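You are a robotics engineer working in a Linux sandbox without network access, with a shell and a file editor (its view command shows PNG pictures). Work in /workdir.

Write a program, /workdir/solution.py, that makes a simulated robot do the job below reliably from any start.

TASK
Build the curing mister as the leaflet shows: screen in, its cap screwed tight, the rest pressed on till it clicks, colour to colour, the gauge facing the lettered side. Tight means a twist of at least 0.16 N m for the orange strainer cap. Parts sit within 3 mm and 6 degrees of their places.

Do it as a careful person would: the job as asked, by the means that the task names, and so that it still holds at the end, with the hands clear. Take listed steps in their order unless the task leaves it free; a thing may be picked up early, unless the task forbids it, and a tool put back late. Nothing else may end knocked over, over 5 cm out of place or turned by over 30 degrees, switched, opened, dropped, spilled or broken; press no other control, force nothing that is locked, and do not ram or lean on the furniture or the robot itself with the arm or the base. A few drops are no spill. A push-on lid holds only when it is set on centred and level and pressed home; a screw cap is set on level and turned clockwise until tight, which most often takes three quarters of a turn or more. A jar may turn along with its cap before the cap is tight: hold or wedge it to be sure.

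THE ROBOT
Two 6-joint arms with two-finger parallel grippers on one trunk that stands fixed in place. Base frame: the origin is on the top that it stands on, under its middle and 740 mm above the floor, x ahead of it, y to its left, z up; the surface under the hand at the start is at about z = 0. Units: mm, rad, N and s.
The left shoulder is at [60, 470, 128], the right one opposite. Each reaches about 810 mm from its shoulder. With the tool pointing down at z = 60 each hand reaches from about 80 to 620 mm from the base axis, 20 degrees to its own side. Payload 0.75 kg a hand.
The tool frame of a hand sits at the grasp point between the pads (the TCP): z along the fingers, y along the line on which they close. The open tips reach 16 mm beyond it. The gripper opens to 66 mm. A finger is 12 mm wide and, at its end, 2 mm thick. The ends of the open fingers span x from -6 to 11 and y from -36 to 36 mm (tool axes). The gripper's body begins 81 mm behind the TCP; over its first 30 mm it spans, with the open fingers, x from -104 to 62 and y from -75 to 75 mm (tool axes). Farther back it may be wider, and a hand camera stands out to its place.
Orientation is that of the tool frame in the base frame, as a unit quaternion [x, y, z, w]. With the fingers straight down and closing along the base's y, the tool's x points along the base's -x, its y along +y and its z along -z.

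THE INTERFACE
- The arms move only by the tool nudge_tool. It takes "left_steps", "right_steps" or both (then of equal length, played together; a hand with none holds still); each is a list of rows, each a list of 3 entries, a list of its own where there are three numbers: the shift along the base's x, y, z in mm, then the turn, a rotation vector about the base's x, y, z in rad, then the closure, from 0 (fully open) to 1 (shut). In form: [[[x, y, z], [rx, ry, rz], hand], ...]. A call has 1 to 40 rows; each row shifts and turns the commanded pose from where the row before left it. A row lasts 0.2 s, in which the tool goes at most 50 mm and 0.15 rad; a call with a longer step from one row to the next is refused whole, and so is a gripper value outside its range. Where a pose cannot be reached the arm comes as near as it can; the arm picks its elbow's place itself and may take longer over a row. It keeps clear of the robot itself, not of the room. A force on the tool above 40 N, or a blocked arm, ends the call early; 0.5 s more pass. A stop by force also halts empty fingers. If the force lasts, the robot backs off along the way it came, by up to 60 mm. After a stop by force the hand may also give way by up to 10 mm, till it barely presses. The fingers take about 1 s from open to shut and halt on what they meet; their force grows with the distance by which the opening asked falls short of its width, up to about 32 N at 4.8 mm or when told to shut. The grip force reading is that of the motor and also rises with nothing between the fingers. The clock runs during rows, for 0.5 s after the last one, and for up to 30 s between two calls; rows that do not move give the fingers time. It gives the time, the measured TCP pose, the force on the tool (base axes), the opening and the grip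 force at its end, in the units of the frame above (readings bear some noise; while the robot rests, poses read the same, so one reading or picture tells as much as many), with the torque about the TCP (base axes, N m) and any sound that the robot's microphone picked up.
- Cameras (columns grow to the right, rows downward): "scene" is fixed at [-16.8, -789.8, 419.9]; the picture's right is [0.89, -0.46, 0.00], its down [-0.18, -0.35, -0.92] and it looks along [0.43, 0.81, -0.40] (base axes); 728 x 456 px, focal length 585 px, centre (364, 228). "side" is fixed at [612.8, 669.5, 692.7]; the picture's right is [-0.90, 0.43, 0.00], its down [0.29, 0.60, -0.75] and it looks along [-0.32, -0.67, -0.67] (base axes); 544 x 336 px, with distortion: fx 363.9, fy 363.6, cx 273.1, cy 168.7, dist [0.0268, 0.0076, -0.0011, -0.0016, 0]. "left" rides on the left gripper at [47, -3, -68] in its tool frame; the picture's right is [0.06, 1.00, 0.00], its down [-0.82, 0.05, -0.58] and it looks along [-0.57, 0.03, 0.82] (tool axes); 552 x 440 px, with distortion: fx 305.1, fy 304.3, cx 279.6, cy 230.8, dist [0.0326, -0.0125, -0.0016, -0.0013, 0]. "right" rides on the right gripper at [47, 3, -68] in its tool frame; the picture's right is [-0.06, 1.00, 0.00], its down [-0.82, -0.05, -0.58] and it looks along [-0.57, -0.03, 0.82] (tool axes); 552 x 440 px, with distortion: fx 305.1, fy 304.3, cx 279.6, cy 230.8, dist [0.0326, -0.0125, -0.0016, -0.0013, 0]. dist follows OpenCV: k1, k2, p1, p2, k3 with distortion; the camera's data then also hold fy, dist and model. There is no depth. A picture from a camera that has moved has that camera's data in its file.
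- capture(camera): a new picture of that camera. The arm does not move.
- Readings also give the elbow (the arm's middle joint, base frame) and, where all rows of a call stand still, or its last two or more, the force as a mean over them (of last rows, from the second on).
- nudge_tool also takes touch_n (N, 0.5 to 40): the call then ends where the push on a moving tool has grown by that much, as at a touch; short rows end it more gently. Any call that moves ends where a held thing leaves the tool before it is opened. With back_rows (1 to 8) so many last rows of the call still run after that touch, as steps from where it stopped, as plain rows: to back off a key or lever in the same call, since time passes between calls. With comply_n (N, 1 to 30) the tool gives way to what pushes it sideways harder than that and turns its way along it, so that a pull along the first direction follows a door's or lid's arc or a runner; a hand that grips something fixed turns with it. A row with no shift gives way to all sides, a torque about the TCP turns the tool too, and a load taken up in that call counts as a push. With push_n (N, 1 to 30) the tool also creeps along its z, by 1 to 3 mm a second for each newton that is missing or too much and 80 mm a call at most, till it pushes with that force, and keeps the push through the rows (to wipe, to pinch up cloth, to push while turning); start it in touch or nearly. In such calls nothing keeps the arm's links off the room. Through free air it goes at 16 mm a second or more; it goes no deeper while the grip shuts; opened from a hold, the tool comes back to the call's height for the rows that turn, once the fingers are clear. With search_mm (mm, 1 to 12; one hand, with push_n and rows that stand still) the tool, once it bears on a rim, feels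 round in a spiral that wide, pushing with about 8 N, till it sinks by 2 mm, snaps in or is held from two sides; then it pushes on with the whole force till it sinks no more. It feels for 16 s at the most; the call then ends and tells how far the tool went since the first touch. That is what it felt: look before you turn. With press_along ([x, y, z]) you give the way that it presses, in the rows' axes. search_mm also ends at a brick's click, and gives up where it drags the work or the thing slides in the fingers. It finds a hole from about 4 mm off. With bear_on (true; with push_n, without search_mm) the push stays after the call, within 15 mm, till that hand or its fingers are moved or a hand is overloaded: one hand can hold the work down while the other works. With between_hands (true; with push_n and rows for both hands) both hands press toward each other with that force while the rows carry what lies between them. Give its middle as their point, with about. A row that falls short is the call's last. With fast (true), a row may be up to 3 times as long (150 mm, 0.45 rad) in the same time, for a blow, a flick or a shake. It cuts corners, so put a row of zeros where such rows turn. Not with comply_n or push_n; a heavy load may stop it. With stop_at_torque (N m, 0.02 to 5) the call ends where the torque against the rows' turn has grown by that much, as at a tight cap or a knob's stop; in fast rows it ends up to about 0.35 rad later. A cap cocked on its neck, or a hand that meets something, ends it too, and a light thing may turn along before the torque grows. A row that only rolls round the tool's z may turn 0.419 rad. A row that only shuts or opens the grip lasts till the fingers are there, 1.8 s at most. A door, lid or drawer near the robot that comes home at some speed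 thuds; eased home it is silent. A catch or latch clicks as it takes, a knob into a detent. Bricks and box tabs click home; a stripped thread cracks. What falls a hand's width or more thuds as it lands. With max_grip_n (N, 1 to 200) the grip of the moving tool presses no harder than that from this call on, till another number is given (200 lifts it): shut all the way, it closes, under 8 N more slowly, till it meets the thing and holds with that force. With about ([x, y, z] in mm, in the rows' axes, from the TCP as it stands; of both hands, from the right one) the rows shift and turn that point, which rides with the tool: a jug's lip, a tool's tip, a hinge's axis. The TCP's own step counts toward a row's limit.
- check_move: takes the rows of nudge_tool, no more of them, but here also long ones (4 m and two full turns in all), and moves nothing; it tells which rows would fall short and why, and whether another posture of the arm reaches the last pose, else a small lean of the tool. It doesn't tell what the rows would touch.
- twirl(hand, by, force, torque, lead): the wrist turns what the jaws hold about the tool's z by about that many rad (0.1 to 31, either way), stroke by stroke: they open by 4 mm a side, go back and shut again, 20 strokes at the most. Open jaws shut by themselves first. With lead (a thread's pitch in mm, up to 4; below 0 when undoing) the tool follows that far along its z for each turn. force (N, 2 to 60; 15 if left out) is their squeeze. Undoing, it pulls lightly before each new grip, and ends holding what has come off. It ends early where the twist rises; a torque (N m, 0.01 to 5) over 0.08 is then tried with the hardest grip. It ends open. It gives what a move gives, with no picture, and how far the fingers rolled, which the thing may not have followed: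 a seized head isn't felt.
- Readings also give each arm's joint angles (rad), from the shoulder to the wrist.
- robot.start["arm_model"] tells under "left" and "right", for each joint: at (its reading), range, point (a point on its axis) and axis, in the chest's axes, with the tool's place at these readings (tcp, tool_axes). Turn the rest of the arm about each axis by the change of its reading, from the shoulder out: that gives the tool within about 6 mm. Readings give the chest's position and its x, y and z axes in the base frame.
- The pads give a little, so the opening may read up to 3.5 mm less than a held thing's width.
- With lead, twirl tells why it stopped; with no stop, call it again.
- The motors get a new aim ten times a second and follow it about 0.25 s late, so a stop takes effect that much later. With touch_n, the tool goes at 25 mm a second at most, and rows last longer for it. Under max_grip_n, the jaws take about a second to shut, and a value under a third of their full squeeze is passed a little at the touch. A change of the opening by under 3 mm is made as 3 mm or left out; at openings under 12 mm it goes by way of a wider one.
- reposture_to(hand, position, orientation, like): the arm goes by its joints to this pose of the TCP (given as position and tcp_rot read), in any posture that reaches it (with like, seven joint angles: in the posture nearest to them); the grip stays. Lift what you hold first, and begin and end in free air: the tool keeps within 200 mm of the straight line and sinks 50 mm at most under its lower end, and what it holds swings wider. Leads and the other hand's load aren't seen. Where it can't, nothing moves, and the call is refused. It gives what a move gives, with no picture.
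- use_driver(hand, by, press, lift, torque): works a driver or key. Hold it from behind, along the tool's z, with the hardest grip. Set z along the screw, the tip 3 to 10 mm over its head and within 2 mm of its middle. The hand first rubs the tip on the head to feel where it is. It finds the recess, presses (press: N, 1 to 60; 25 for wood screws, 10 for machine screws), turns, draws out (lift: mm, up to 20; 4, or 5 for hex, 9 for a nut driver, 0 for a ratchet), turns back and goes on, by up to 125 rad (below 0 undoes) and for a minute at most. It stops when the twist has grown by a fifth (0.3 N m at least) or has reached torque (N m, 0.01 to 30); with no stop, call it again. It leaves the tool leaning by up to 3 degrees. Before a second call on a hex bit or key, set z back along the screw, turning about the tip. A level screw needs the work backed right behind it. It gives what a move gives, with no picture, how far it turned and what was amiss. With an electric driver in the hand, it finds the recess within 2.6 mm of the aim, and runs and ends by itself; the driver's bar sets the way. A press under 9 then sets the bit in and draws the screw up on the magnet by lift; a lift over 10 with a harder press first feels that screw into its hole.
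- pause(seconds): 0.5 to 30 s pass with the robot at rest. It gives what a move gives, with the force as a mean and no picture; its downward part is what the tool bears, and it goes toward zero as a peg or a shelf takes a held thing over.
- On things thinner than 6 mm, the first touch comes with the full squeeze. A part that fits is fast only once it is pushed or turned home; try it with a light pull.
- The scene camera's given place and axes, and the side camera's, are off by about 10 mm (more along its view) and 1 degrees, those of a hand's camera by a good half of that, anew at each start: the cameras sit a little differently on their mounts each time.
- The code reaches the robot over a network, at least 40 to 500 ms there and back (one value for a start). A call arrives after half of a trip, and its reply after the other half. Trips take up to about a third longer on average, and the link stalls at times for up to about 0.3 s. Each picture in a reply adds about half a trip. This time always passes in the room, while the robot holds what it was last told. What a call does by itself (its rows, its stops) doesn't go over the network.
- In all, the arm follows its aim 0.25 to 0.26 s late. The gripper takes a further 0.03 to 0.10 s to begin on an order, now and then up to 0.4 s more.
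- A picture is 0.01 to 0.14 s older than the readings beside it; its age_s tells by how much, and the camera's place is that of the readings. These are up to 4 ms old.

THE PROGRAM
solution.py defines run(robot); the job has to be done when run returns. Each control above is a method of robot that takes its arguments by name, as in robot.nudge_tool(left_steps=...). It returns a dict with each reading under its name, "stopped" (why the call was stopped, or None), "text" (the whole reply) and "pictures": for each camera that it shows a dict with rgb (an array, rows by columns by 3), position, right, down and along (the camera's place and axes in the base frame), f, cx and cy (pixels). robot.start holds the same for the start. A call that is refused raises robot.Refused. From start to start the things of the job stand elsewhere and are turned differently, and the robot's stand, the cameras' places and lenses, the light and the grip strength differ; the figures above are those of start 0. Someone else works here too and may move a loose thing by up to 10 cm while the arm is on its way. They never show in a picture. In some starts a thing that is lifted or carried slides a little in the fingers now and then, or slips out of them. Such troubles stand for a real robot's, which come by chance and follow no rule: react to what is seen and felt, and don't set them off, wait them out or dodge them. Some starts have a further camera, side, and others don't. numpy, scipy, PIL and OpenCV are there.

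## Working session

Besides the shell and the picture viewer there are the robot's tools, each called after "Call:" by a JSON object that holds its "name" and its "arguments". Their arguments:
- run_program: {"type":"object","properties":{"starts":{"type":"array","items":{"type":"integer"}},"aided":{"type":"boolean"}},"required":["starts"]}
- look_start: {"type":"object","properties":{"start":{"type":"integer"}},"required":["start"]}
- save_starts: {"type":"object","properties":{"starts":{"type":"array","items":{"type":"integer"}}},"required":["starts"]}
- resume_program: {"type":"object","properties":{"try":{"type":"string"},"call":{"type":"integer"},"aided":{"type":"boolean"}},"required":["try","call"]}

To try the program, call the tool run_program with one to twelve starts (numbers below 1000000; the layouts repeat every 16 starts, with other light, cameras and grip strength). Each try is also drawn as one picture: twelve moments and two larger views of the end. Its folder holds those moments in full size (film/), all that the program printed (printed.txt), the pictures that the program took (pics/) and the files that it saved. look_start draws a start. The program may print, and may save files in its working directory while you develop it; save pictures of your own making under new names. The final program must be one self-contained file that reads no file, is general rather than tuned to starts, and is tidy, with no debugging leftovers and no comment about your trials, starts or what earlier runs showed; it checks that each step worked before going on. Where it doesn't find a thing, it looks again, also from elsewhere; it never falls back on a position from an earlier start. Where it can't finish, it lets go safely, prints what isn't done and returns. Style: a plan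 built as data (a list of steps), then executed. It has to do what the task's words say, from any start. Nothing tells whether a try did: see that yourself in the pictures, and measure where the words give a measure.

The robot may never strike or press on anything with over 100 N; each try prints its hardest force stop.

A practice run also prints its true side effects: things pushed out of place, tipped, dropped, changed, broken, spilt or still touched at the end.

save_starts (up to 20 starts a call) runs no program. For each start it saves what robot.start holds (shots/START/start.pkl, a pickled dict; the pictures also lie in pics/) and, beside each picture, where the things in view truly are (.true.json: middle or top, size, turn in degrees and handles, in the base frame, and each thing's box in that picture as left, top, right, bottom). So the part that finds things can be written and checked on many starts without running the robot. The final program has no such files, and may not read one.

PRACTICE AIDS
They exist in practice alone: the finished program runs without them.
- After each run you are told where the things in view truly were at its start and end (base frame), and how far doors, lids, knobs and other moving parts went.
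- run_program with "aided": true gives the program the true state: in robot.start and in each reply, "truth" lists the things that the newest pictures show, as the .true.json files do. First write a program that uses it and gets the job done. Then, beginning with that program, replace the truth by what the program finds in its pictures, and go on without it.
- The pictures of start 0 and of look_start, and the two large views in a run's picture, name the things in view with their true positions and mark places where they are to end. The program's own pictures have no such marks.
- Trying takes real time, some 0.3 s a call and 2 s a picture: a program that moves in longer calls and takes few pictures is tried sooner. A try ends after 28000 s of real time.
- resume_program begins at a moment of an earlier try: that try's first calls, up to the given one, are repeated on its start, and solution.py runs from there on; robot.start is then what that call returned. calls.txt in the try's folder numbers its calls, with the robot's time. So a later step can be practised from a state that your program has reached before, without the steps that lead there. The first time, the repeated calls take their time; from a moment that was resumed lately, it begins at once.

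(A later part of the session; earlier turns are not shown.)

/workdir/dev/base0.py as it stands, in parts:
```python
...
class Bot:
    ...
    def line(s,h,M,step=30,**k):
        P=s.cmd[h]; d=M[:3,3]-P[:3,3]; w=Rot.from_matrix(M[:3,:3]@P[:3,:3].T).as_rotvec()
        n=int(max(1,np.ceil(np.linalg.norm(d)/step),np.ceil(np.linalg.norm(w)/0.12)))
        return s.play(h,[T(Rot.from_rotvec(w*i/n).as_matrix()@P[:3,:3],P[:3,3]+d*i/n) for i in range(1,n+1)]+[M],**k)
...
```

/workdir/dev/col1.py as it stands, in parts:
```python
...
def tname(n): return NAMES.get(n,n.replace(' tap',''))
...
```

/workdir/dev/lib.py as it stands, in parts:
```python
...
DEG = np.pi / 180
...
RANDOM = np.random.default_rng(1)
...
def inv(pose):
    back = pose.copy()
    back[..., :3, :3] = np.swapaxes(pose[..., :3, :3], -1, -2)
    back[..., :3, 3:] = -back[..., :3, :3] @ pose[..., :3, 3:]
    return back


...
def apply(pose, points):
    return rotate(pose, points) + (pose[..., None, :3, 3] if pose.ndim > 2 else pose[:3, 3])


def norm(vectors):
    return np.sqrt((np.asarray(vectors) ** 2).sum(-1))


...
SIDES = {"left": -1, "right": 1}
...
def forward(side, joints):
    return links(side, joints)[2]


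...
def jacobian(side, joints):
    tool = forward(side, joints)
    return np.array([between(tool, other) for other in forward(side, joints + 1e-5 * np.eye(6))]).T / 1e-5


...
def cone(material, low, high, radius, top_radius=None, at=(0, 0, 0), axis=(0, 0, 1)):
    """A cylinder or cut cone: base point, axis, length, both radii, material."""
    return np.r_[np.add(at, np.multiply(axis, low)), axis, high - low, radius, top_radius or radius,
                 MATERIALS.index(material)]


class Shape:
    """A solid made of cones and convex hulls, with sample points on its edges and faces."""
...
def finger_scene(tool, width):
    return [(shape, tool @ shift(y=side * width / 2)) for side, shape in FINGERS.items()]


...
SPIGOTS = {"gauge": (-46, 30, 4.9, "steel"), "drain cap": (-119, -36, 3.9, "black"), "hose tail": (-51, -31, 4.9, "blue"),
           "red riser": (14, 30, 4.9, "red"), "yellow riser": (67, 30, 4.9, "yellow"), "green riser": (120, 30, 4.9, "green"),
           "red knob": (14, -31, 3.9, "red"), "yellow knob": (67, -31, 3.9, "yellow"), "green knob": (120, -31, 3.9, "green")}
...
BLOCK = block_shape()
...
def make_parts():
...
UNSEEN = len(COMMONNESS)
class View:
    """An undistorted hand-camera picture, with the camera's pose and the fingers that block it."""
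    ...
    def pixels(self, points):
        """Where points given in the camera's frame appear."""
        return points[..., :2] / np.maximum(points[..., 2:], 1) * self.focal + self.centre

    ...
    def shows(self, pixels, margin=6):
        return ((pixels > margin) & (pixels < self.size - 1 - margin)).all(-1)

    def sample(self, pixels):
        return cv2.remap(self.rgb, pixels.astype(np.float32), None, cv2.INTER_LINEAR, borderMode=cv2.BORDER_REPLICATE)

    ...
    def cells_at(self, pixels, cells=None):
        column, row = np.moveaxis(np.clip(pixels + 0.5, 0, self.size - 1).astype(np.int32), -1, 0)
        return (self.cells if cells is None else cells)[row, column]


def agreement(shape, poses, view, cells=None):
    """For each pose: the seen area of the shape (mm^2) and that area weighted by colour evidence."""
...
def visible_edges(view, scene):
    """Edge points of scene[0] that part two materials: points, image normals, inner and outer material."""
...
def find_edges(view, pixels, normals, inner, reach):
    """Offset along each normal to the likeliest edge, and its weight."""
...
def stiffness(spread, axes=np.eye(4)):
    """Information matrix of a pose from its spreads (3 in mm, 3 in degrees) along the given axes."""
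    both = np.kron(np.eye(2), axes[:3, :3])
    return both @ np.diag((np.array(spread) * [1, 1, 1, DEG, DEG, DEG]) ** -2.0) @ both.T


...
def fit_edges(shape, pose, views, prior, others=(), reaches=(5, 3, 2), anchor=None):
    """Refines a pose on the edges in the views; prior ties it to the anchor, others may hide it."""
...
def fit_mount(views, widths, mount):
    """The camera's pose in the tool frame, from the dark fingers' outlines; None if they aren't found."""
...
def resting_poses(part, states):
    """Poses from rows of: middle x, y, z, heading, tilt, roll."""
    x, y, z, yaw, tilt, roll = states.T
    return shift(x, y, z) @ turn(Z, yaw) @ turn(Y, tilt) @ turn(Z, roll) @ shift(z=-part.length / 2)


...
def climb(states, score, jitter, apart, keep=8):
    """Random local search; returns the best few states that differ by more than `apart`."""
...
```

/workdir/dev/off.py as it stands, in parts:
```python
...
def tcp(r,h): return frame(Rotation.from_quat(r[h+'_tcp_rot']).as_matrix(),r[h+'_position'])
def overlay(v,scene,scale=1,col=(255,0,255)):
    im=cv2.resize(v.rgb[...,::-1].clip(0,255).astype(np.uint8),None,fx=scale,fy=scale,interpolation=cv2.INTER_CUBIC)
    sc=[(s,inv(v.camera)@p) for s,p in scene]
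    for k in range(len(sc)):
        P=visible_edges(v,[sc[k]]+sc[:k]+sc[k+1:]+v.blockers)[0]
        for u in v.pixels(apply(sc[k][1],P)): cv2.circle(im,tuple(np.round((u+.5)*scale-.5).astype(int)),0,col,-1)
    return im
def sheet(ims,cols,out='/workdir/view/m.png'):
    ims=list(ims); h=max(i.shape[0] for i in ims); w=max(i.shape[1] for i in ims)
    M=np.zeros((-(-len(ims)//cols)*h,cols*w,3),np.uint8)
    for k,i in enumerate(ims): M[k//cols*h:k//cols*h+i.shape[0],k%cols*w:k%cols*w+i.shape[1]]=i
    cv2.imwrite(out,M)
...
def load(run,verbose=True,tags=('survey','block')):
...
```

```bash
cd /workdir; cat > dev/sid3.py <<'EOF'
from off import *
for s in (13,4):
    R=pickle.load(open(f'/workdir/runs/011_start{s}/sid.pkl','rb'))
    for h in SIDES:
        for k in range(2):
            E=[e for e in R if e['h']==h and e['tag'] in('down%d'%k,'push%d'%k,'pert%d'%k)][-19:]
            if (s,h,k) in ((13,'right',0),(4,'left',1)):
              for e in E:
                J=jacobian(SIDES[h],e['q']); J[:3]/=1000; w=np.r_[e['Fm'] or e['F'],e['T']]
                print(e['tag'],'lag',(e['aim']-e['q'])/DEG,'p',forward(SIDES[h],e['q'])[:3,3].round(1),'w',w,'tau',J[:3].T@w[:3],'STOP' if e['st'] else '')
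              print()
EOF
cd dev; python3 sid3.py
```

```text
down0 lag [ 0.14  0.64 -0.85 -0.67  0.39  0.41] p [136.  -34.6  22.6] w [-0.1   1.1   4.9  -0.38  0.15 -0.06] tau [ 0.13 -2.28 -1.78  0.04 -0.39  0.  ] 
down0 lag [ 0.12  0.86 -1.02 -0.58  0.59  0.34] p [136.1 -34.6  17.6] w [ 1.7   2.5   9.6  -0.45  0.17 -0.03] tau [-0.55 -4.55 -3.72 -0.17 -0.89  0.  ] 
down0 lag [ 0.12  1.6  -0.85 -0.6  -0.15  0.34] p [136.  -34.6  17.6] w [ 0.2  -3.9  20.1  -0.75  0.21 -0.08] tau [-0.38 -8.46 -4.24 -0.12 -0.    0.  ] 
push0 lag [ 0.14  1.98 -0.78 -0.64  0.24  0.47] p [136.1 -34.7  17.6] w [-1.27 -8.59 17.45  0.07  0.04 -0.03] tau [-0.1  -6.75 -1.69 -0.03  1.04  0.  ] 
push0 lag [ 0.18  2.23 -0.45 -0.77  0.24  0.68] p [136.1 -34.7  17.6] w [-0.94 -4.88 19.   -0.03  0.11 -0.03] tau [ 0.04 -7.85 -3.5   0.01  0.26  0.  ] 
push0 lag [ 0.06  2.57 -0.3  -0.39  0.53  0.22] p [136.1 -34.7  17.6] w [ 0.45  1.62 23.38 -0.43  0.17 -0.02] tau [ -0.07 -10.52  -7.21  -0.04  -1.21   0.  ] 
push0 lag [ 0.03  2.9  -0.13 -0.25  0.79  0.1 ] p [136.1 -34.7  17.6] w [ 0.54  7.51 29.32 -0.58 -0.02  0.04] tau [  0.34 -13.78 -11.04   0.07  -2.59   0.  ] 
push0 lag [ 0.09  3.24  0.04 -0.38  1.05  0.26] p [136.2 -34.8  17.6] w [ 0.53 -1.73 26.48  0.4   0.   -0.05] tau [ -0.36 -11.52  -6.87  -0.13  -0.7    0.  ] 
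push0 lag [ 0.12  3.49  0.36 -0.5   1.06  0.37] p [136.2 -34.8  17.6] w [ 0.99  5.65 30.53 -0.34 -0.11  0.07] tau [ -0.   -14.12 -10.73  -0.01  -2.29   0.  ] 
pert0 lag [1.4  3.53 0.29 0.14 1.14 0.63] p [136.  -34.9  17.6] w [ 9.17  7.07 33.57 -0.53  0.03 -0.14] tau [ -3.45 -15.77 -12.62  -1.14  -2.94   0.  ] 
pert0 lag [-1.21  3.54  0.28 -1.02  1.24  0.72] p [136.3 -34.7  17.6] w [-6.13  4.67 32.11 -0.07 -0.07  0.16] tau [  3.02 -14.58 -10.37   0.96  -1.92   0.  ] 
pert0 lag [0. 0. 0. 0. 0. 0.] p [136.8 -35.1  17.5] w [-1.42  6.58 40.09 -0.41 -0.03  0.06] tau [  1.12 -18.39 -13.61   0.4   -2.76   0.  ] STOP
pert0 lag [-0.11  2.34  0.65  0.41  0.56 -0.37] p [136.6 -35.   17.5] w [-0.54 -7.1  15.24  0.44  0.03 -0.08] tau [-0.31 -5.95 -1.65 -0.11  0.83  0.  ] 
pert0 lag [-0.04  3.37  1.59  0.26  0.67 -0.2 ] p [136.8 -35.   17.5] w [ 0.35  8.14 28.4  -0.45 -0.03  0.02] tau [  0.47 -13.44 -10.98   0.08  -2.64   0.  ] 
pert0 lag [-0.05  3.08  0.15  0.21 -0.17 -0.18] p [136.6 -34.8  17.5] w [ -3.6  -19.65  24.66   0.18  -0.09   0.01] tau [ 0.06 -8.69  0.49  0.01  3.06  0.  ] 
pert0 lag [ 0.4   3.09  1.14  1.46 -0.16  0.03] p [137.  -34.9  17.5] w [ 4.27 -2.65 28.74 -0.43 -0.18  0.25] tau [ -2.06 -12.49  -7.36  -0.63  -0.65   0.  ] 
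pert0 lag [-0.57  3.03  1.21 -0.71 -0.26 -0.33] p [136.5 -34.7  17.4] w [-2.5  -0.4  26.37 -0.3   0.2  -0.15] tau [  1.06 -11.57  -7.08   0.21  -0.78   0.  ] 
pert0 lag [-0.13  3.05  1.21  0.53  1.23 -0.05] p [136.8 -34.8  17.5] w [ 0.72  1.09 19.49  0.61 -0.25  0.2 ] tau [-0.23 -8.74 -5.9  -0.12 -0.91  0.  ] 
pert0 lag [-0.06  3.11  1.07  0.29 -1.54  0.01] p [136.7 -34.8  17.4] w [-0.04 -4.11 35.65 -0.89  0.05  0.12] tau [ -0.3  -15.3   -8.48  -0.15  -0.46   0.  ] 

down1 lag [-0.3  -1.38  0.36  0.86  0.39 -1.36] p [138.3 -60.6  19.6] w [0.7  0.2  6.4  0.38 0.1  0.01] tau [-0.39 -3.42 -2.22 -0.02 -0.81  0.  ] 
down1 lag [-0.26 -1.31  0.28 -0.03  0.68 -0.49] p [138.3 -61.   14.4] w [ 0.5  -1.6   5.9   0.37  0.03 -0.04] tau [-0.14 -3.35 -2.65 -0.   -1.01  0.  ] 
down1 lag [-0.25 -0.7   0.2  -0.39  0.66 -0.15] p [138.4 -61.7  13.6] w [-1.3   4.1  11.8   0.41  0.01  0.02] tau [ 0.37 -5.86 -2.62  0.02 -0.89  0.  ] 
push1 lag [-0.24 -0.35  0.45 -0.34  1.28 -0.02] p [138.5 -61.7  13.5] w [-0.29 -0.25 13.6   0.33 -0.03 -0.08] tau [ 0.17 -7.33 -4.83  0.01 -1.8   0.  ] 
push1 lag [-0.21 -0.    0.82 -1.16  1.61  0.8 ] p [138.5 -61.7  13.5] w [ 0.57 -4.42 16.17  0.25 -0.02 -0.08] tau [ 0.04 -9.2  -7.24  0.01 -2.78  0.  ] 
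push1 lag [-0.19  0.35  1.13 -1.25  2.07  0.89] p [138.6 -61.7  13.5] w [ 0.55 -4.98 16.27 -0.01 -0.05 -0.05] tau [ 0.1  -9.32 -7.47  0.02 -2.87  0.  ] 
push1 lag [-0.19  0.72  1.35 -1.24  2.69  1.06] p [138.7 -61.6  13.5] w [ 1.36 -7.35 14.16 -0.8  -0.2  -0.1 ] tau [-0.14 -8.46 -7.61  0.01 -2.98  0.  ] 
push1 lag [-0.25  1.07  1.72  0.48  3.04 -0.83] p [138.7 -61.6  13.5] w [ 0.2  -5.9  13.3  -0.75 -0.18 -0.05] tau [ 0.36 -7.82 -6.74  0.02 -2.62  0.  ] 
push1 lag [-0.25  1.43  2.02  0.5   3.5  -0.83] p [138.7 -61.6  13.5] w [ 0.1  -6.1  14.8  -0.74 -0.19 -0.02] tau [ 0.43 -8.65 -7.33  0.02 -2.84  0.  ] 
pert1 lag [ 1.26  1.43  2.04  0.14  3.46 -0.38] p [138.7 -61.6  13.5] w [ 0.9  -7.9  14.6  -0.75 -0.14 -0.04] tau [ 0.14 -8.76 -7.93  0.01 -3.1   0.  ] 
pert1 lag [-1.67  1.45  2.11 -0.15  3.35 -1.  ] p [139.2 -61.7  13.9] w [-9.9  -6.8  15.31 -0.76  0.05 -0.1 ] tau [ 5.8  -8.83 -7.23  0.24 -2.75  0.  ] 
pert1 lag [-0.15  2.44  2.24 -0.21  2.98 -0.65] p [139.4 -61.5  13.8] w [-5.96  4.87 24.19 -0.64  0.03  0.02] tau [  2.78 -12.35  -6.43   0.13  -2.25   0.  ] 
pert1 lag [-0.31  0.45  2.22  3.3   3.01 -4.14] p [139.3 -61.5  13.8] w [ -2.71 -12.36  14.05   0.02   0.14   0.05] tau [ 2.42 -8.9  -9.12  0.09 -3.65  0.  ] 
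pert1 lag [-0.24  1.49  2.86  2.23  3.77 -3.09] p [139.4 -61.3  13.7] w [ -0.76 -25.62  19.98   0.12   0.17   0.01] tau [  2.44 -13.62 -15.97   0.08  -6.44   0.  ] 
pert1 lag [-0.16  1.43  1.36 -0.22  2.69 -0.56] p [139.2 -61.5  13.8] w [-7.12  6.1  15.54 -0.52 -0.01 -0.11] tau [ 3.3  -7.54 -2.91  0.15 -0.9   0.  ] 
pert1 lag [-0.03  1.45  2.25  0.39  2.92 -1.07] p [139.7 -61.4  13.8] w [ -2.42 -11.67  20.06   0.16   0.21  -0.01] tau [  2.22 -12.06 -10.99   0.12  -4.25   0.  ] 
pert1 lag [-0.23  1.46  2.13 -1.4   3.21  0.27] p [139.1 -61.5  13.8] w [ -5.47 -11.71  22.33   0.23   0.18  -0.04] tau [  3.83 -13.23 -11.65   0.16  -4.54   0.  ] 
pert1 lag [-0.12  1.49  2.13 -0.52  4.61 -0.05] p [139.5 -61.2  13.8] w [ -4.01 -11.05  14.75  -0.99   0.05   0.02] tau [ 3.01 -9.1  -8.83  0.14 -3.45  0.  ] 
pert1 lag [-0.13  1.47  1.91 -0.87  2.11  0.08] p [139.3 -61.2  13.5] w [-5.27 -0.52 25.22  0.34  0.12 -0.09] tau [  2.84 -13.51  -8.72   0.12  -3.22   0.  ] 
```

```bash
cd /workdir
cat > dev/t_ortho.py <<'EOF'
from off import *
L,V,cal=load(sys.argv[1],False)
xs,ys=np.arange(680,-80,-1.),np.arange(620,-620,-1.)
P=np.stack(np.broadcast_arrays(xs[:,None],ys[None],12.),-1)
acc=np.zeros(P.shape[:2]+(3,)); best=np.zeros(P.shape[:2])
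for v in V:
    c=apply(inv(v.camera),P); u=v.pixels(c); w=v.shows(u)*(c[...,2]>0)*(v.cells_at(u)!=UNSEEN)*(v.camera[2,3]/norm(c))**3/norm(c)
    acc[w>best]=v.sample(u)[w>best]; best=np.maximum(best,w)
im=acc[...,::-1].astype(np.uint8).copy()
for x in range(0,700,100): cv2.line(im,(0,680-x),(8,680-x),(0,255,255)); cv2.putText(im,str(x),(10,684-x),0,.4,(0,255,255))
for y in range(-600,700,100): cv2.line(im,(620-y,0),(620-y,8),(0,255,255)); cv2.putText(im,str(y),(610-y,20),0,.4,(0,255,255))
cv2.imwrite('/workdir/view/m.png',im)
print([t for e in L for t in e['truth'] if 'board' in t['name']][0])
EOF
cd dev; python3 t_ortho.py 008_start0
```

```text
{'name': 'mister ware board', 'centre': [353.0, 50.0, 12.0], 'size': [840.0, 330.0, 24.0], 'yaw': -90.0, 'tilt': 0, 'foot_top_z': [0.0, 24.0]}
```

View /workdir/view/m.png

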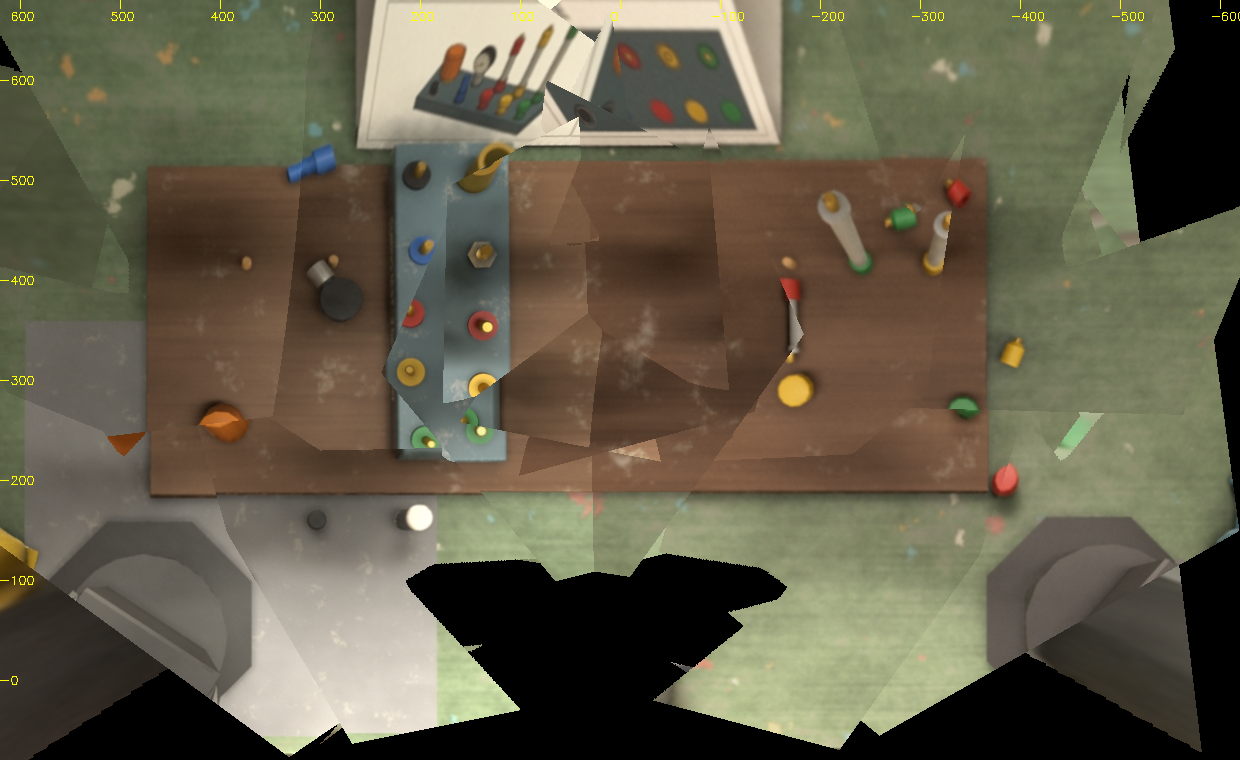

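View /workdir/runs/009_start10/film/04_59s.png

```text
The path /workdir/runs/009_start10/film/04_59s.png does not exist. Please provide a valid path.
```

```bash
cd /workdir; ls runs/009_start10/film; python3 - <<'EOF'
import cv2,numpy as np,json
ims=[]
for n in ('scene','side'):
    im=cv2.imread(f'shots/0/pics/000_{n}.png'); c=json.load(open(f'shots/0/pics/000_{n}.json'))
    s=1.4 if n=='scene' else 1.9
    im=cv2.resize(im,None,fx=s,fy=s,interpolation=cv2.INTER_CUBIC)
    R=np.array([c['right'],c['down'],c['along']]); 
    def px(p):
        q=R@(np.array(p,float)-c['position']); return tuple((np.array([q[0]/q[2]*c['f']+c['cx'],q[1]/q[2]*c['f']+c['cy']])*s).astype(int))
    def line(a,b,col=(0,255,255)): cv2.line(im,px(a),px(b),col,1,cv2.LINE_AA)
    for y in (-160,262): line((533,y,0),(600,y,266)); line((533,y,0),(533,y,266),(255,0,255))
    line((533,-160,0),(533,262,0)); line((600,-160,266),(600,262,266))
    for a,b in (((188,-370,12),(518,-370,12)),((518,-370,12),(518,470,12)),((518,470,12),(188,470,12)),((188,470,12),(188,-370,12))): line(a,b)
    line((0,0,0),(0,0,400),(0,0,255))
    ims.append(im[:636])
cv2.imwrite('view/m.png',np.hstack(ims))
EOF
```

```text
00_0s.png
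01_20s.png
02_32s.png
03_49s.png
04_65s.png
05_86s.png
06_100s.png
07_120s.png
08_142s.png
09_170s.png
10_191s.png
11_223s.png
```

View /workdir/view/m.png

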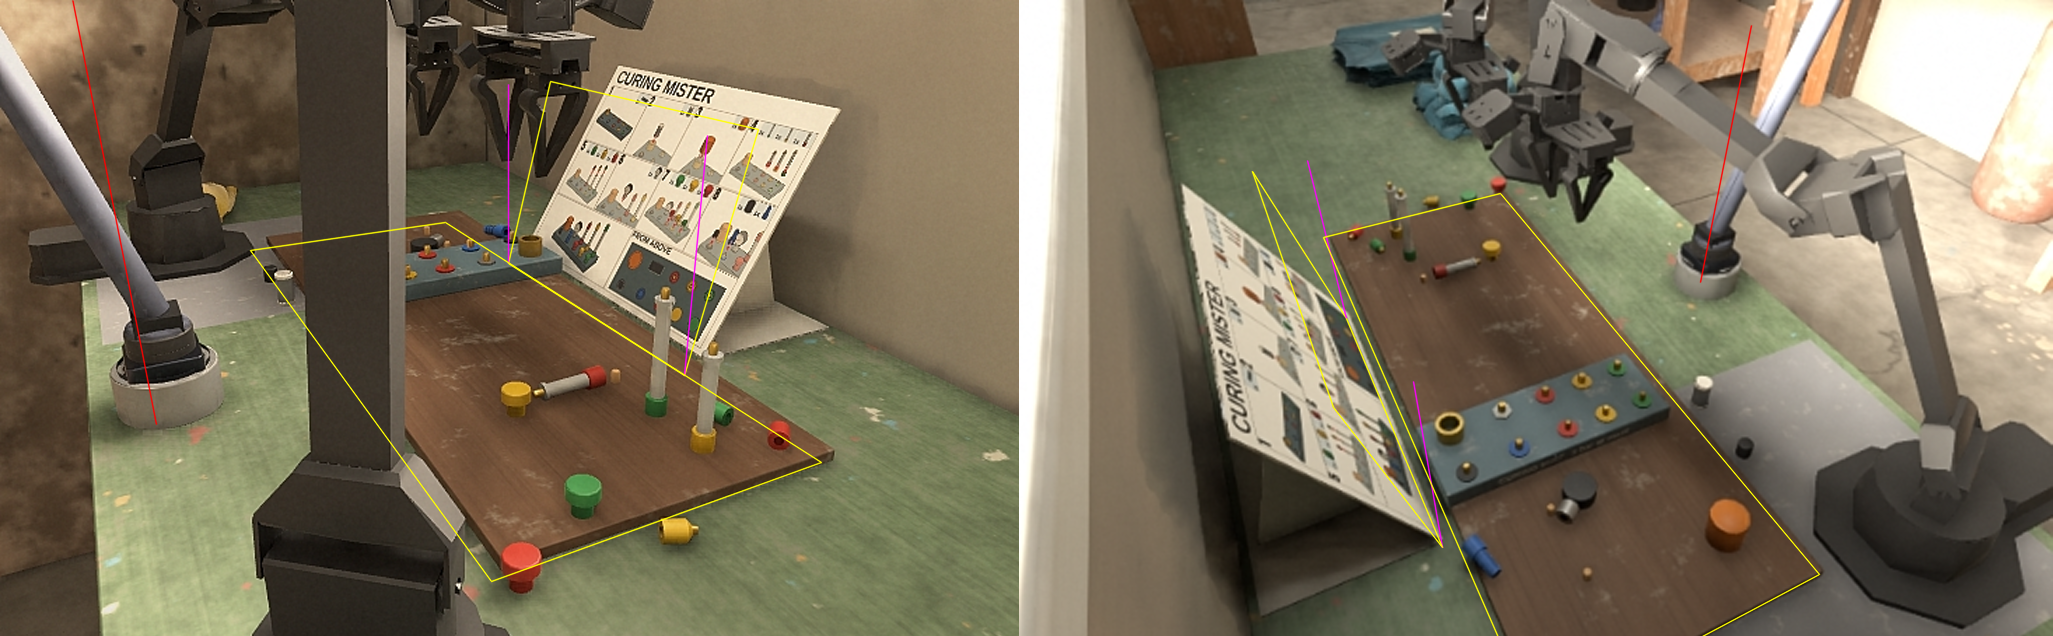

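```bash
cd /workdir; python3 - <<'EOF'
import numpy as np,json,cv2
np.set_printoptions(suppress=True,precision=0)
def ray(n,u):
    c=json.load(open(f'shots/0/pics/000_{n}.json')); R=np.array([c['right'],c['down'],c['along']])
    K=np.array([[c['f'],0,c['cx']],[0,c.get('fy',c['f']),c['cy']],[0,0,1]]); p=cv2.undistortPoints(np.array([[u]],float),K,np.array(c.get('dist',[0]*5),float))[0,0]
    d=R.T@np.r_[p,1]; return np.array(c['position']),d/np.linalg.norm(d)
def tri(a,b):
    A=0;B=0
    for o,d in (ray('scene',np.array(a)/1.4),ray('side',(np.array(b)-[1019,0])/1.9)):
        M=np.eye(3)-np.outer(d,d); A=A+M; B=B+M@o
    return np.linalg.solve(A,B)
print('top left',tri((619,67),(1228,440)),'top right',tri((840,108),(1183,185)),'foot left',tri((515,255),(1442,547)),'board far right',tri((833,451),(1325,237)))
EOF
cat dev/col2.py; sed -n 1,40p dev/col1.py; tail -22 src/30_colours.py
```

```text
top left [693. 250. 274.] top right [ 683. -175.  272.] foot left [538. 264.  11.] board far right [ 520. -369.   19.]
from off import *
from gmm import *
S=pickle.load(open('dev/colours.pkl','rb'))
K=dict(other=6,red=2,yellow=3,green=3,blue=1,orange=2,black=2,white=3,steel=1,mesh=2,brass=3,block=2)
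M={m:gmm(S[m],k,floor=(.02,.02,.08) if m=='other' else (.028,.028,.15)) for m,k in K.items()}
g=lambda w,mu,L:(w,np.array(mu),np.array(L))
M['other']=[g(.5,(.27,-.22,-.01),(.031,-.015,.03,-.017,.003,.12)),g(.25,(-.05,-.22,.03),(.029,.007,.034,.002,.01,.13)),g(.24,(.04,-.03,.02),(.03,-.005,.03,0,0,.15)),g(.01,(.10,-.19,.07),(.051,-.009,.067,-.059,.255,.254))]
write(M)
from off import *
from gmm import *
NAMES={'strainer screen':'screen','orange strainer cap':'strainer cap','pressure gauge':'gauge','blue hose tail':'hose tail','black drain cap':'drain cap'}
def tname(n): return NAMES.get(n,n.replace(' tap',''))
if __name__=='__main__':
  parts=make_parts(); S={m:[] for m in MATERIALS}; crops=[]; sup={}
  uv=np.stack(np.meshgrid(np.arange(4,548,4.),np.arange(4,436,4.)),-1)
  for run in sorted(glob.glob('/workdir/runs/008*')):
    run=run.split('/')[-1]; L,V,cal=load(run,False); truth={tname(x['name']):x for e in L for x in e['truth']}
    for e,v in zip(L,V):
        hid=v.cells==UNSEEN; F=v.colours(hid); fg=v.silhouette([(BLOCK,inv(v.camera)@cal.block)],6)
        for n,p in parts.items():
            t=truth[n]; c=np.array(t['centre']); u=v.pixels(apply(inv(v.camera),c[None]))[0]; d=norm(c-v.camera[:3,3])
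            m=np.zeros(fg.shape,np.uint8); cv2.circle(m,tuple(u.clip(-999,2000).astype(int).tolist()),int((p.length/2+16)*305/d*1.2),1,-1); fg|=m>0
            if not v.shows(u,25) or d>380 or hid[int(u[1]),int(u[0])]: continue
            tl=t['tilt']; N=600; st=np.c_[c+RANDOM.normal(size=(N,3))*[4,4,0],RANDOM.uniform(-np.pi,np.pi,N),np.full(N,tl*DEG),np.full(N,np.pi/2)]
            best=climb(st,lambda s:agreement(p.shape,resting_poses(p,s),v)[1]-norm(s[:,:3]-c)**2*.5,lambda s:np.array([3,3,0,.2,0,0]),[5,5,9,.6,1,1],4)
            f=max((fit_edges(p.shape,P,[v],stiffness((4,4,2,5,5,15))) for P in resting_poses(p,best)),key=lambda f:f.support)
            sup.setdefault(n.split()[-1] if n.split()[0] in('red','green','yellow') else n,[]).append(f.support)
            if RANDOM.random()<.22: crops.append((n,label(overlay(v,[(p.shape,f.pose)],3)[max(0,int(u[1]*3)-90):,max(0,int(u[0]*3)-90):][:180,:180],'%.2f'%f.support)))
            if f.support<.72: continue
            px=np.argwhere(v.silhouette([(p.shape,inv(v.camera)@f.pose)],3))[:,::-1]; mm=np.zeros(fg.shape,np.uint8)
            mm[px[:,1],px[:,0]]=cast([(p.shape,inv(v.camera)@f.pose)],v.rays(px.astype(float)))[1]; k=np.ones((3,3),np.uint8); ok=(cv2.erode(mm,k)==cv2.dilate(mm,k))&~hid
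            for j in np.unique(mm)[1:]: x=F[ok&(mm==j)]; S[MATERIALS[j]].append(x[RANDOM.permutation(len(x))[:300]])
        if e['tag']=='block':
            f=fit_edges(BLOCK,cal.block,[v],stiffness((3,3,3,1,1,1))); u2=np.stack(np.meshgrid(np.arange(4,548,2.),np.arange(4,436,2.)),-1)
            mm=cast([(BLOCK,inv(v.camera)@f.pose)],v.rays(u2.reshape(-1,2)))[1].reshape(u2.shape[:2]).astype(np.uint8); k=np.ones((3,3),np.uint8); ok=(cv2.erode(mm,k)==cv2.dilate(mm,k))&~hid[4:436:2,4:548:2]
            for j in np.unique(mm)[1:]: x=F[4:436:2,4:548:2][ok&(mm==j)]; S[MATERIALS[j]].append(x[RANDOM.permutation(len(x))[:400 if MATERIALS[j]=='block' else 40]])
        r=rotate(v.camera,v.rays(np.stack(np.meshgrid(np.arange(552.),np.arange(440.)),-1))); g=v.camera[:3,3]-r*(v.camera[2,3]/np.minimum(r[...,2:],-.01))
        zone=(g[...,0]>60)&(g[...,0]<620)&(abs(g[...,1])<560)&~((g[...,0]>525)&(abs(g[...,1]-45)<220))&(np.hypot(g[...,0]-60,abs(g[...,1])-470)>150)
        x=F[~fg&~hid&zone]; S['other'].append(x[RANDOM.permutation(len(x))[:1500]])
  S={m:np.vstack(x) for m,x in S.items() if x}; pickle.dump(S,open('dev/colours.pkl','wb'))
  for k,x in sup.items(): print(k,len(x),np.quantile(x,[.1,.5,.9]))
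  print({m:len(x) for m,x in S.items()})
  crops.sort(key=lambda c:c[0].split()[-1]); sheet([c[1] for c in crops][:110],11)
    ("yellow", 0.412, (0.22, -0.90, 0.30), (0.048, -0.042, 0.133, -0.091, 0.003, 0.260)),
    ("yellow", 0.354, (0.27, -1.15, -0.02), (0.048, -0.030, 0.135, -0.181, -0.022, 0.318)),
    ("yellow", 0.233, (0.10, -0.61, 0.38), (0.073, -0.123, 0.143, 0.042, -0.021, 0.208)),
    ("green", 0.805, (-0.46, -0.44, 0.07), (0.094, 0.064, 0.047, 0.086, 0.075, 0.218)),
    ("green", 0.182, (-0.41, -0.54, -0.58), (0.117, 0.032, 0.052, -0.018, 0.117, 0.288)),
    ("blue", 1.000, (-0.36, 0.41, 0.04), (0.081, -0.035, 0.037, 0.020, -0.017, 0.257)),
    ("orange", 0.611, (0.52, -0.76, -0.03), (0.057, -0.082, 0.110, -0.123, -0.061, 0.330)),
    ("orange", 0.389, (0.44, -0.61, 0.29), (0.082, -0.068, 0.102, -0.019, 0.056, 0.192)),
    ("black", 0.836, (0.05, -0.03, -0.30), (0.035, -0.006, 0.033, -0.055, 0.044, 0.257)),
    ("black", 0.164, (0.16, -0.12, -1.07), (0.059, -0.035, 0.045, -0.067, 0.026, 0.235)),
    ("white", 0.609, (0.05, -0.07, 0.49), (0.043, -0.029, 0.049, -0.100, 0.110, 0.264)),
    ("white", 0.308, (0.06, -0.08, 0.41), (0.044, -0.031, 0.051, -0.118, 0.127, 0.267)),
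    ("white", 0.083, (0.08, -0.12, 0.18), (0.040, -0.009, 0.044, -0.037, 0.086, 0.235)),
    ("steel", 1.000, (0.07, -0.07, 0.27), (0.042, -0.018, 0.040, -0.138, 0.101, 0.310)),
    ("mesh", 0.775, (0.18, -0.14, -0.44), (0.057, -0.040, 0.041, -0.130, 0.060, 0.201)),
    ("mesh", 0.225, (0.05, -0.04, -0.28), (0.039, -0.012, 0.035, -0.041, 0.011, 0.217)),
    ("brass", 0.818, (0.23, -0.68, -0.01), (0.052, -0.060, 0.091, -0.039, 0.078, 0.316)),
    ("brass", 0.143, (0.10, -0.25, 0.42), (0.074, -0.097, 0.103, -0.205, 0.106, 0.236)),
    ("brass", 0.038, (0.26, -0.63, -0.39), (0.239, -0.164, 0.288, 0.025, 0.019, 0.245)),
    ("block", 0.948, (-0.09, 0.02, 0.11), (0.039, -0.007, 0.031, -0.013, 0.014, 0.217)),
    ("block", 0.052, (0.02, -0.05, -0.46), (0.069, -0.028, 0.038, -0.003, 0.014, 0.246)),
]
```

```bash
cd /workdir; cat > dev/dims.py <<'EOF'
from off import *
from col1 import tname
PAR={
 'knob':(dict(rs=9.5,z1=12,z2=15,R=14.3,z3=25.5,rt=13),lambda c,p:[cone(c,0,p['z1'],p['rs']),cone(c,p['z1'],p['z2'],p['rs'],p['R']),cone(c,p['z2'],p['z3'],p['R']),cone(c,p['z3'],27,p['R'],p['rt'])]),
 'nozzle':(dict(z1=17,z2=22,r2=5,rb=3.5),lambda c,p:[cone(c,0,p['z1'],9.5),cone(c,p['z1'],p['z2'],9.5,p['r2']),cone('brass',p['z2'],28,p['rb'])]),
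 'tail':(dict(z1=18,r1=7.6,r2=7.2),lambda c,p:[cone(c,0,p['z1'],10.5),cone(c,p['z1'],46,p['r1'],p['r2'])]),
 'gauge':(dict(z1=18,rn=4,t=10,rb=10.5),lambda c,p:[cone('steel',0,p['z1'],p['rb']),cone('steel',p['z1'],21,p['rn']),cone('black',-p['t'],p['t'],20,at=(0,0,40),axis=(0,1,0))]),
 'riser':(dict(z1=18,rt=7.5,c0=63,c1=67,rc=9,rs=3.9),lambda c,p:[cone(c,0,p['z1'],10.5),cone('white',p['z1'],p['c0'],p['rt']),cone('white',p['c0'],p['c1'],p['rc']),cone('brass',p['c1'],78,p['rs'])]),
 'screen':(dict(z1=4,r=10.5,R=11.5),lambda c,p:[cone('white',0,p['z1'],p['R']),cone('mesh',p['z1'],42-p['z1'],p['r']),cone('white',42-p['z1'],42,p['R'])]),
 'strainer cap':(dict(R=20.8,z1=40,rt=19.5),lambda c,p:[cone(c,0,p['z1'],p['R']),cone(c,p['z1'],42,p['R'],p['rt'])]),
 'drain cap':(dict(R=9.5,z1=18.5,rt=8.5),lambda c,p:[cone(c,0,p['z1'],p['R']),cone(c,p['z1'],20,p['R'],p['rt'])]),
}
parts=make_parts(); DATA={}
for run in ('006_start3','006_start11','006_start9'):
    L=pickle.load(open(f'/workdir/runs/{run}/log.pkl','rb')); truth={tname(x['name']):x for e in L for x in e['truth'] or []}
    V=[View(e['pic']) for e in L]; mount={}
    for e,v in zip(L,V):
        h=e['cam']; nom=inv(tcp(e['r'],h))@v.reported
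        if h not in mount: mount[h]=fit_mount([v],[e['r'][h+'_width']],nom)
        v.blockers=finger_scene(inv(mount[h]),e['r'][h+'_width']); v.camera=tcp(e['r'],h)@mount[h]
        for n,p in parts.items():
            t=truth.get(n)
            if not t: continue
            c=np.array(t['centre']); u=v.pixels(apply(inv(v.camera),c[None]))[0]; d=norm(c-v.camera[:3,3])
            if d>215 or not v.shows(u,p.length*150/d+20) or (v.cells_at(u+np.array([[0,0],[30,0],[-30,0],[0,30],[0,-30]]))==UNSEEN).any(): continue
            k=n if n in PAR else n.split()[-1]
            if k=='riser' and n!='red riser': continue
            if len(DATA.get(k,[]))>=14: continue
            N=800; st=np.c_[c+RANDOM.normal(size=(N,3))*[9,9,0],RANDOM.uniform(-np.pi,np.pi,N),np.full(N,t['tilt']*DEG),np.full(N,np.pi/2)]
            sh=Shape(PAR[k][1](p.colour,PAR[k][0]))
            best=climb(st,lambda s:agreement(sh,resting_poses(p,s),v)[1],lambda s:np.array([3,3,0,.2,0,0]),[5,5,9,.6,1,1],4)
            f=max((fit_edges(sh,P,[v],stiffness((6,6,6,3,3,15)),reaches=(8,5,3,2)) for P in resting_poses(p,best)),key=lambda f:f.support)
            if f.support>.55: DATA.setdefault(k,[]).append([p,v,f.pose,f.pose])
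def score(k,par,update=False):
    tot=[]
    for d in DATA[k]:
        p,v,P,P0=d; sh=Shape(PAR[k][1](p.colour,par),edge_step=1.0); f=fit_edges(sh,P,[v],stiffness((6,6,6,2,2,15)),reaches=(2,),anchor=P0)
        if update: d[2]=f.pose
        sc=[(sh,inv(v.camera)@f.pose)]+v.blockers; pts,nr,inner,_=visible_edges(v,sc); o,w=find_edges(v,v.pixels(apply(sc[0][1],pts)),nr,inner,2)
        tot.append((w*np.exp(-.5*(o/.5)**2)).sum()/w.sum())
    return np.mean(tot)
ims=[]
for k in sys.argv[1:] or PAR:
    par=dict(PAR[k][0]); score(k,par,1); s0=best=score(k,par,1)
    for step in (.8,.4,.2):
        for n in par:
            for sg in (1,-1):
                while True:
                    q=dict(par); q[n]=round(q[n]+sg*step*(.5 if n[0] in 'rRt' else 1),2)
                    if q.get('z3',0)>26.8 or (k.endswith('cap') and q['z1']>parts[k].length-.2): break
                    s=score(k,q)
                    if s>best+.001: best,par=s,q
                    else: break
        best=score(k,par,1)
    print(k,len(DATA[k]),'%.2f->%.2f'%(s0,best),par,flush=True)
    for p,v,P,_ in DATA[k][::max(1,len(DATA[k])//4)][:4]:
        u=(v.pixels(apply(inv(v.camera)@P,np.array([[0,0,p.length/2]])))[0]*2).astype(int); ims.append(overlay(v,[(Shape(PAR[k][1](p.colour,par)),P)],2)[max(0,u[1]-100):,max(0,u[0]-100):][:200,:200])
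sheet(ims,8)
EOF
cd dev; time python3 dims.py
```

```text
knob 14 0.72->0.81 {'rs': 9.7, 'z1': 12.4, 'z2': 15.4, 'R': 14.4, 'z3': 25.9, 'rt': 12.5}
nozzle 8 0.64->0.87 {'z1': 18.8, 'z2': 23.0, 'r2': 5, 'rb': 3.8}
tail 12 0.69->0.73 {'z1': 17.6, 'r1': 7.7, 'r2': 6.4}
gauge 14 0.80->0.86 {'z1': 17.8, 'rn': 4.1, 't': 8.9, 'rb': 10.5}
riser 1 0.50->0.90 {'z1': 22.0, 'rt': 6.9, 'c0': 62.2, 'c1': 67.8, 'rc': 8.5, 'rs': 5.2}
screen 11 0.63->0.66 {'z1': 4, 'r': 10.9, 'R': 11.5}
strainer cap 6 0.76->0.81 {'R': 21.0, 'z1': 40, 'rt': 18.5}
drain cap 14 0.78->0.89 {'R': 9.4, 'z1': 19.3, 'rt': 8.1}
real	0m27.178s
user	0m27.431s
sys	0m0.454s
```

View /workdir/view/m.png

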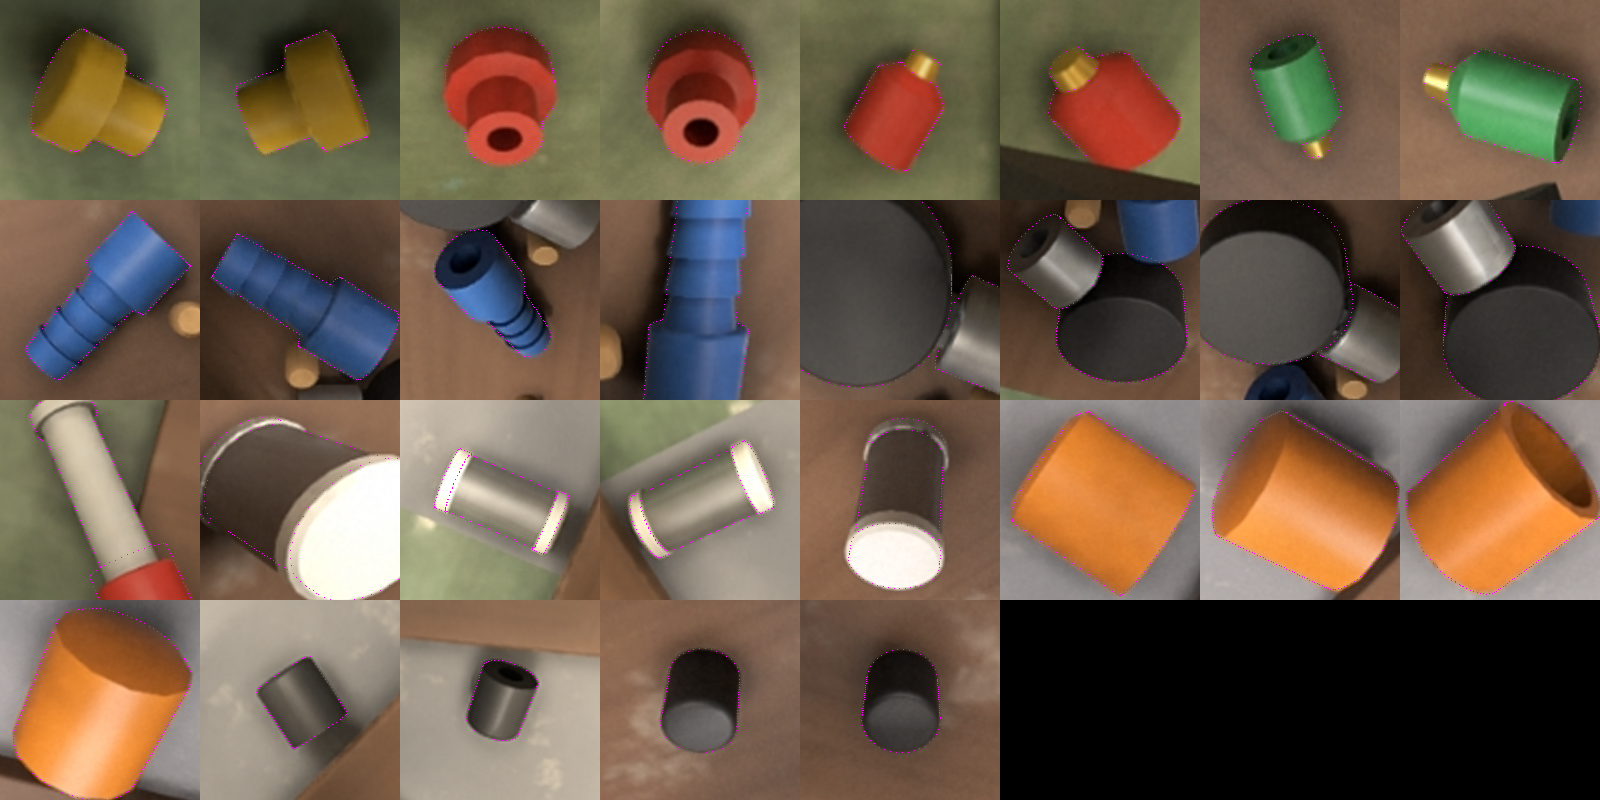

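```bash
cd /workdir; cat > dev/dims2.py <<'EOF'
from off import *
from col1 import tname
parts=make_parts(); DATA={'riser':[],'block':[],'board':[]}
def riser(p,q):
    L=p.length; return Shape([cone(p.colour,0,q['z1'],10.5),cone('white',q['z1'],L-q['c0'],q['rt']),cone('white',L-q['c0'],L-q['c1'],q['rc']),cone('brass',L-q['c1'],L,q['rs'])],edge_step=1.)
def block(p,q):
    slab=[(sx*(150-i),sy*(55-i),z) for sx in(-1,1) for sy in(-1,1) for i,z in((q['bev'],0),(0,-q['bev']),(0,-24.5),(1.5,-26))]
    cs=[cone('brass',0,q['hw'],q['rw'],at=(q['wx'],q['wy'],0))]
    for n,(x,y,r,c) in SPIGOTS.items():
        cs.append(cone('brass',q['w'],q['t1'] if r>4.5 else q['t2'],q['r1'] if r>4.5 else q['r2'],at=(x,y,0))); cs.append(cone(c,0,q['w'],q['rwa'],at=(x,y,0)))
    return Shape(cs,[('block',slab)],edge_step=1.5)
PAR={'riser':(dict(z1=18,rt=6.8,c0=14,c1=10,rc=8.5,rs=3.9),riser),'block':(dict(bev=1.5,w=3,t1=13.5,t2=13.5,r1=4.9,r2=3.9,rwa=12.45,hw=21,rw=16.4,wx=-116,wy=24),block)}
for run in sorted(glob.glob('/workdir/runs/008*'))[:8]:
    L,V,cal=load(run.split('/')[-1],False); truth={tname(x['name']):x for e in L for x in e['truth']}
    for e,v in zip(L,V):
        if e['tag']=='block' and norm(cal.block[:3,3]-v.camera[:3,3])<260 and RANDOM.random()<.5:
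            f=fit_edges(BLOCK,cal.block,[v],stiffness((3,3,3,1,1,1))); DATA['block'].append([None,v,f.pose,f.pose])
        for n in ('red riser','green riser','yellow riser'):
            p=parts[n]; t=truth[n]; c=np.array(t['centre']); u=v.pixels(apply(inv(v.camera),c[None]))[0]; d=norm(c-v.camera[:3,3])
            if d>290 or not v.shows(u,p.length*150/d+10) or (v.cells_at(u+np.array([[0,0],[30,0],[-30,0],[0,30],[0,-30]]))==UNSEEN).any(): continue
            N=800; st=np.c_[c+RANDOM.normal(size=(N,3))*[4,4,0],RANDOM.uniform(-np.pi,np.pi,N),np.full(N,t['tilt']*DEG),np.full(N,np.pi/2)]; sh=riser(p,PAR['riser'][0])
            best=climb(st,lambda s:agreement(sh,resting_poses(p,s),v)[1],lambda s:np.array([3,3,0,.2,0,0]),[5,5,9,.6,1,1],4)
            f=max((fit_edges(sh,P,[v],stiffness((6,6,6,3,3,15)),reaches=(8,5,3,2)) for P in resting_poses(p,best)),key=lambda f:f.support)
            if f.support>.75 and len(DATA['riser'])<16: DATA['riser'].append([p,v,f.pose,f.pose])
def score(k,par,update=False):
    tot=[]
    for d in DATA[k][:16]:
        p,v,P,P0=d; sh=PAR[k][1](p,par); f=fit_edges(sh,P,[v],stiffness((6,6,6,2,2,15)),reaches=(2,),anchor=P0)
        if update: d[2]=f.pose
        sc=[(sh,inv(v.camera)@f.pose)]+v.blockers; pts,nr,inner,_=visible_edges(v,sc); o,w=find_edges(v,v.pixels(apply(sc[0][1],pts)),nr,inner,2)
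        tot.append((w*np.exp(-.5*(o/.5)**2)).sum()/w.sum())
    return np.mean(tot)
for k in PAR:
    par=dict(PAR[k][0]); score(k,par,1); s0=best=score(k,par,1)
    for step in (.6,.3,.15):
        for n in par:
            for sg in (1,-1):
                while True:
                    q=dict(par); q[n]=round(q[n]+sg*step*(.5 if n[0] in 'rR' else 1),2); s=score(k,q)
                    if s>best+.0005: best,par=s,q
                    else: break
        best=score(k,par,1)
    print(k,len(DATA[k]),'%.2f->%.2f'%(s0,best),par,flush=True)
ims=[]
for p,v,P,_ in DATA['block'][:4]:
    for xy in ((-116,24),(67,-31)):
        u=(v.pixels(apply(inv(v.camera)@P,np.array([[*xy,8]])))[0]*4).astype(int); ims.append(overlay(v,[(block(None,par),P)],4)[max(0,u[1]-150):,max(0,u[0]-150):][:300,:300])
sheet(ims,4)
EOF
cd dev; time python3 dims2.py
```

```text
riser 16 0.72->0.77 {'z1': 15.9, 'rt': 6.8, 'c0': 15.05, 'c1': 10, 'rc': 8.65, 'rs': 3.75}
block 11 0.78->0.81 {'bev': 2.4, 'w': 3, 't1': 13.5, 't2': 13.5, 'r1': 4.9, 'r2': 3.9, 'rwa': 12.45, 'hw': 22.2, 'rw': 16.4, 'wx': -116, 'wy': 24}
real	0m53.499s
user	1m17.830s
sys	0m0.791s
```

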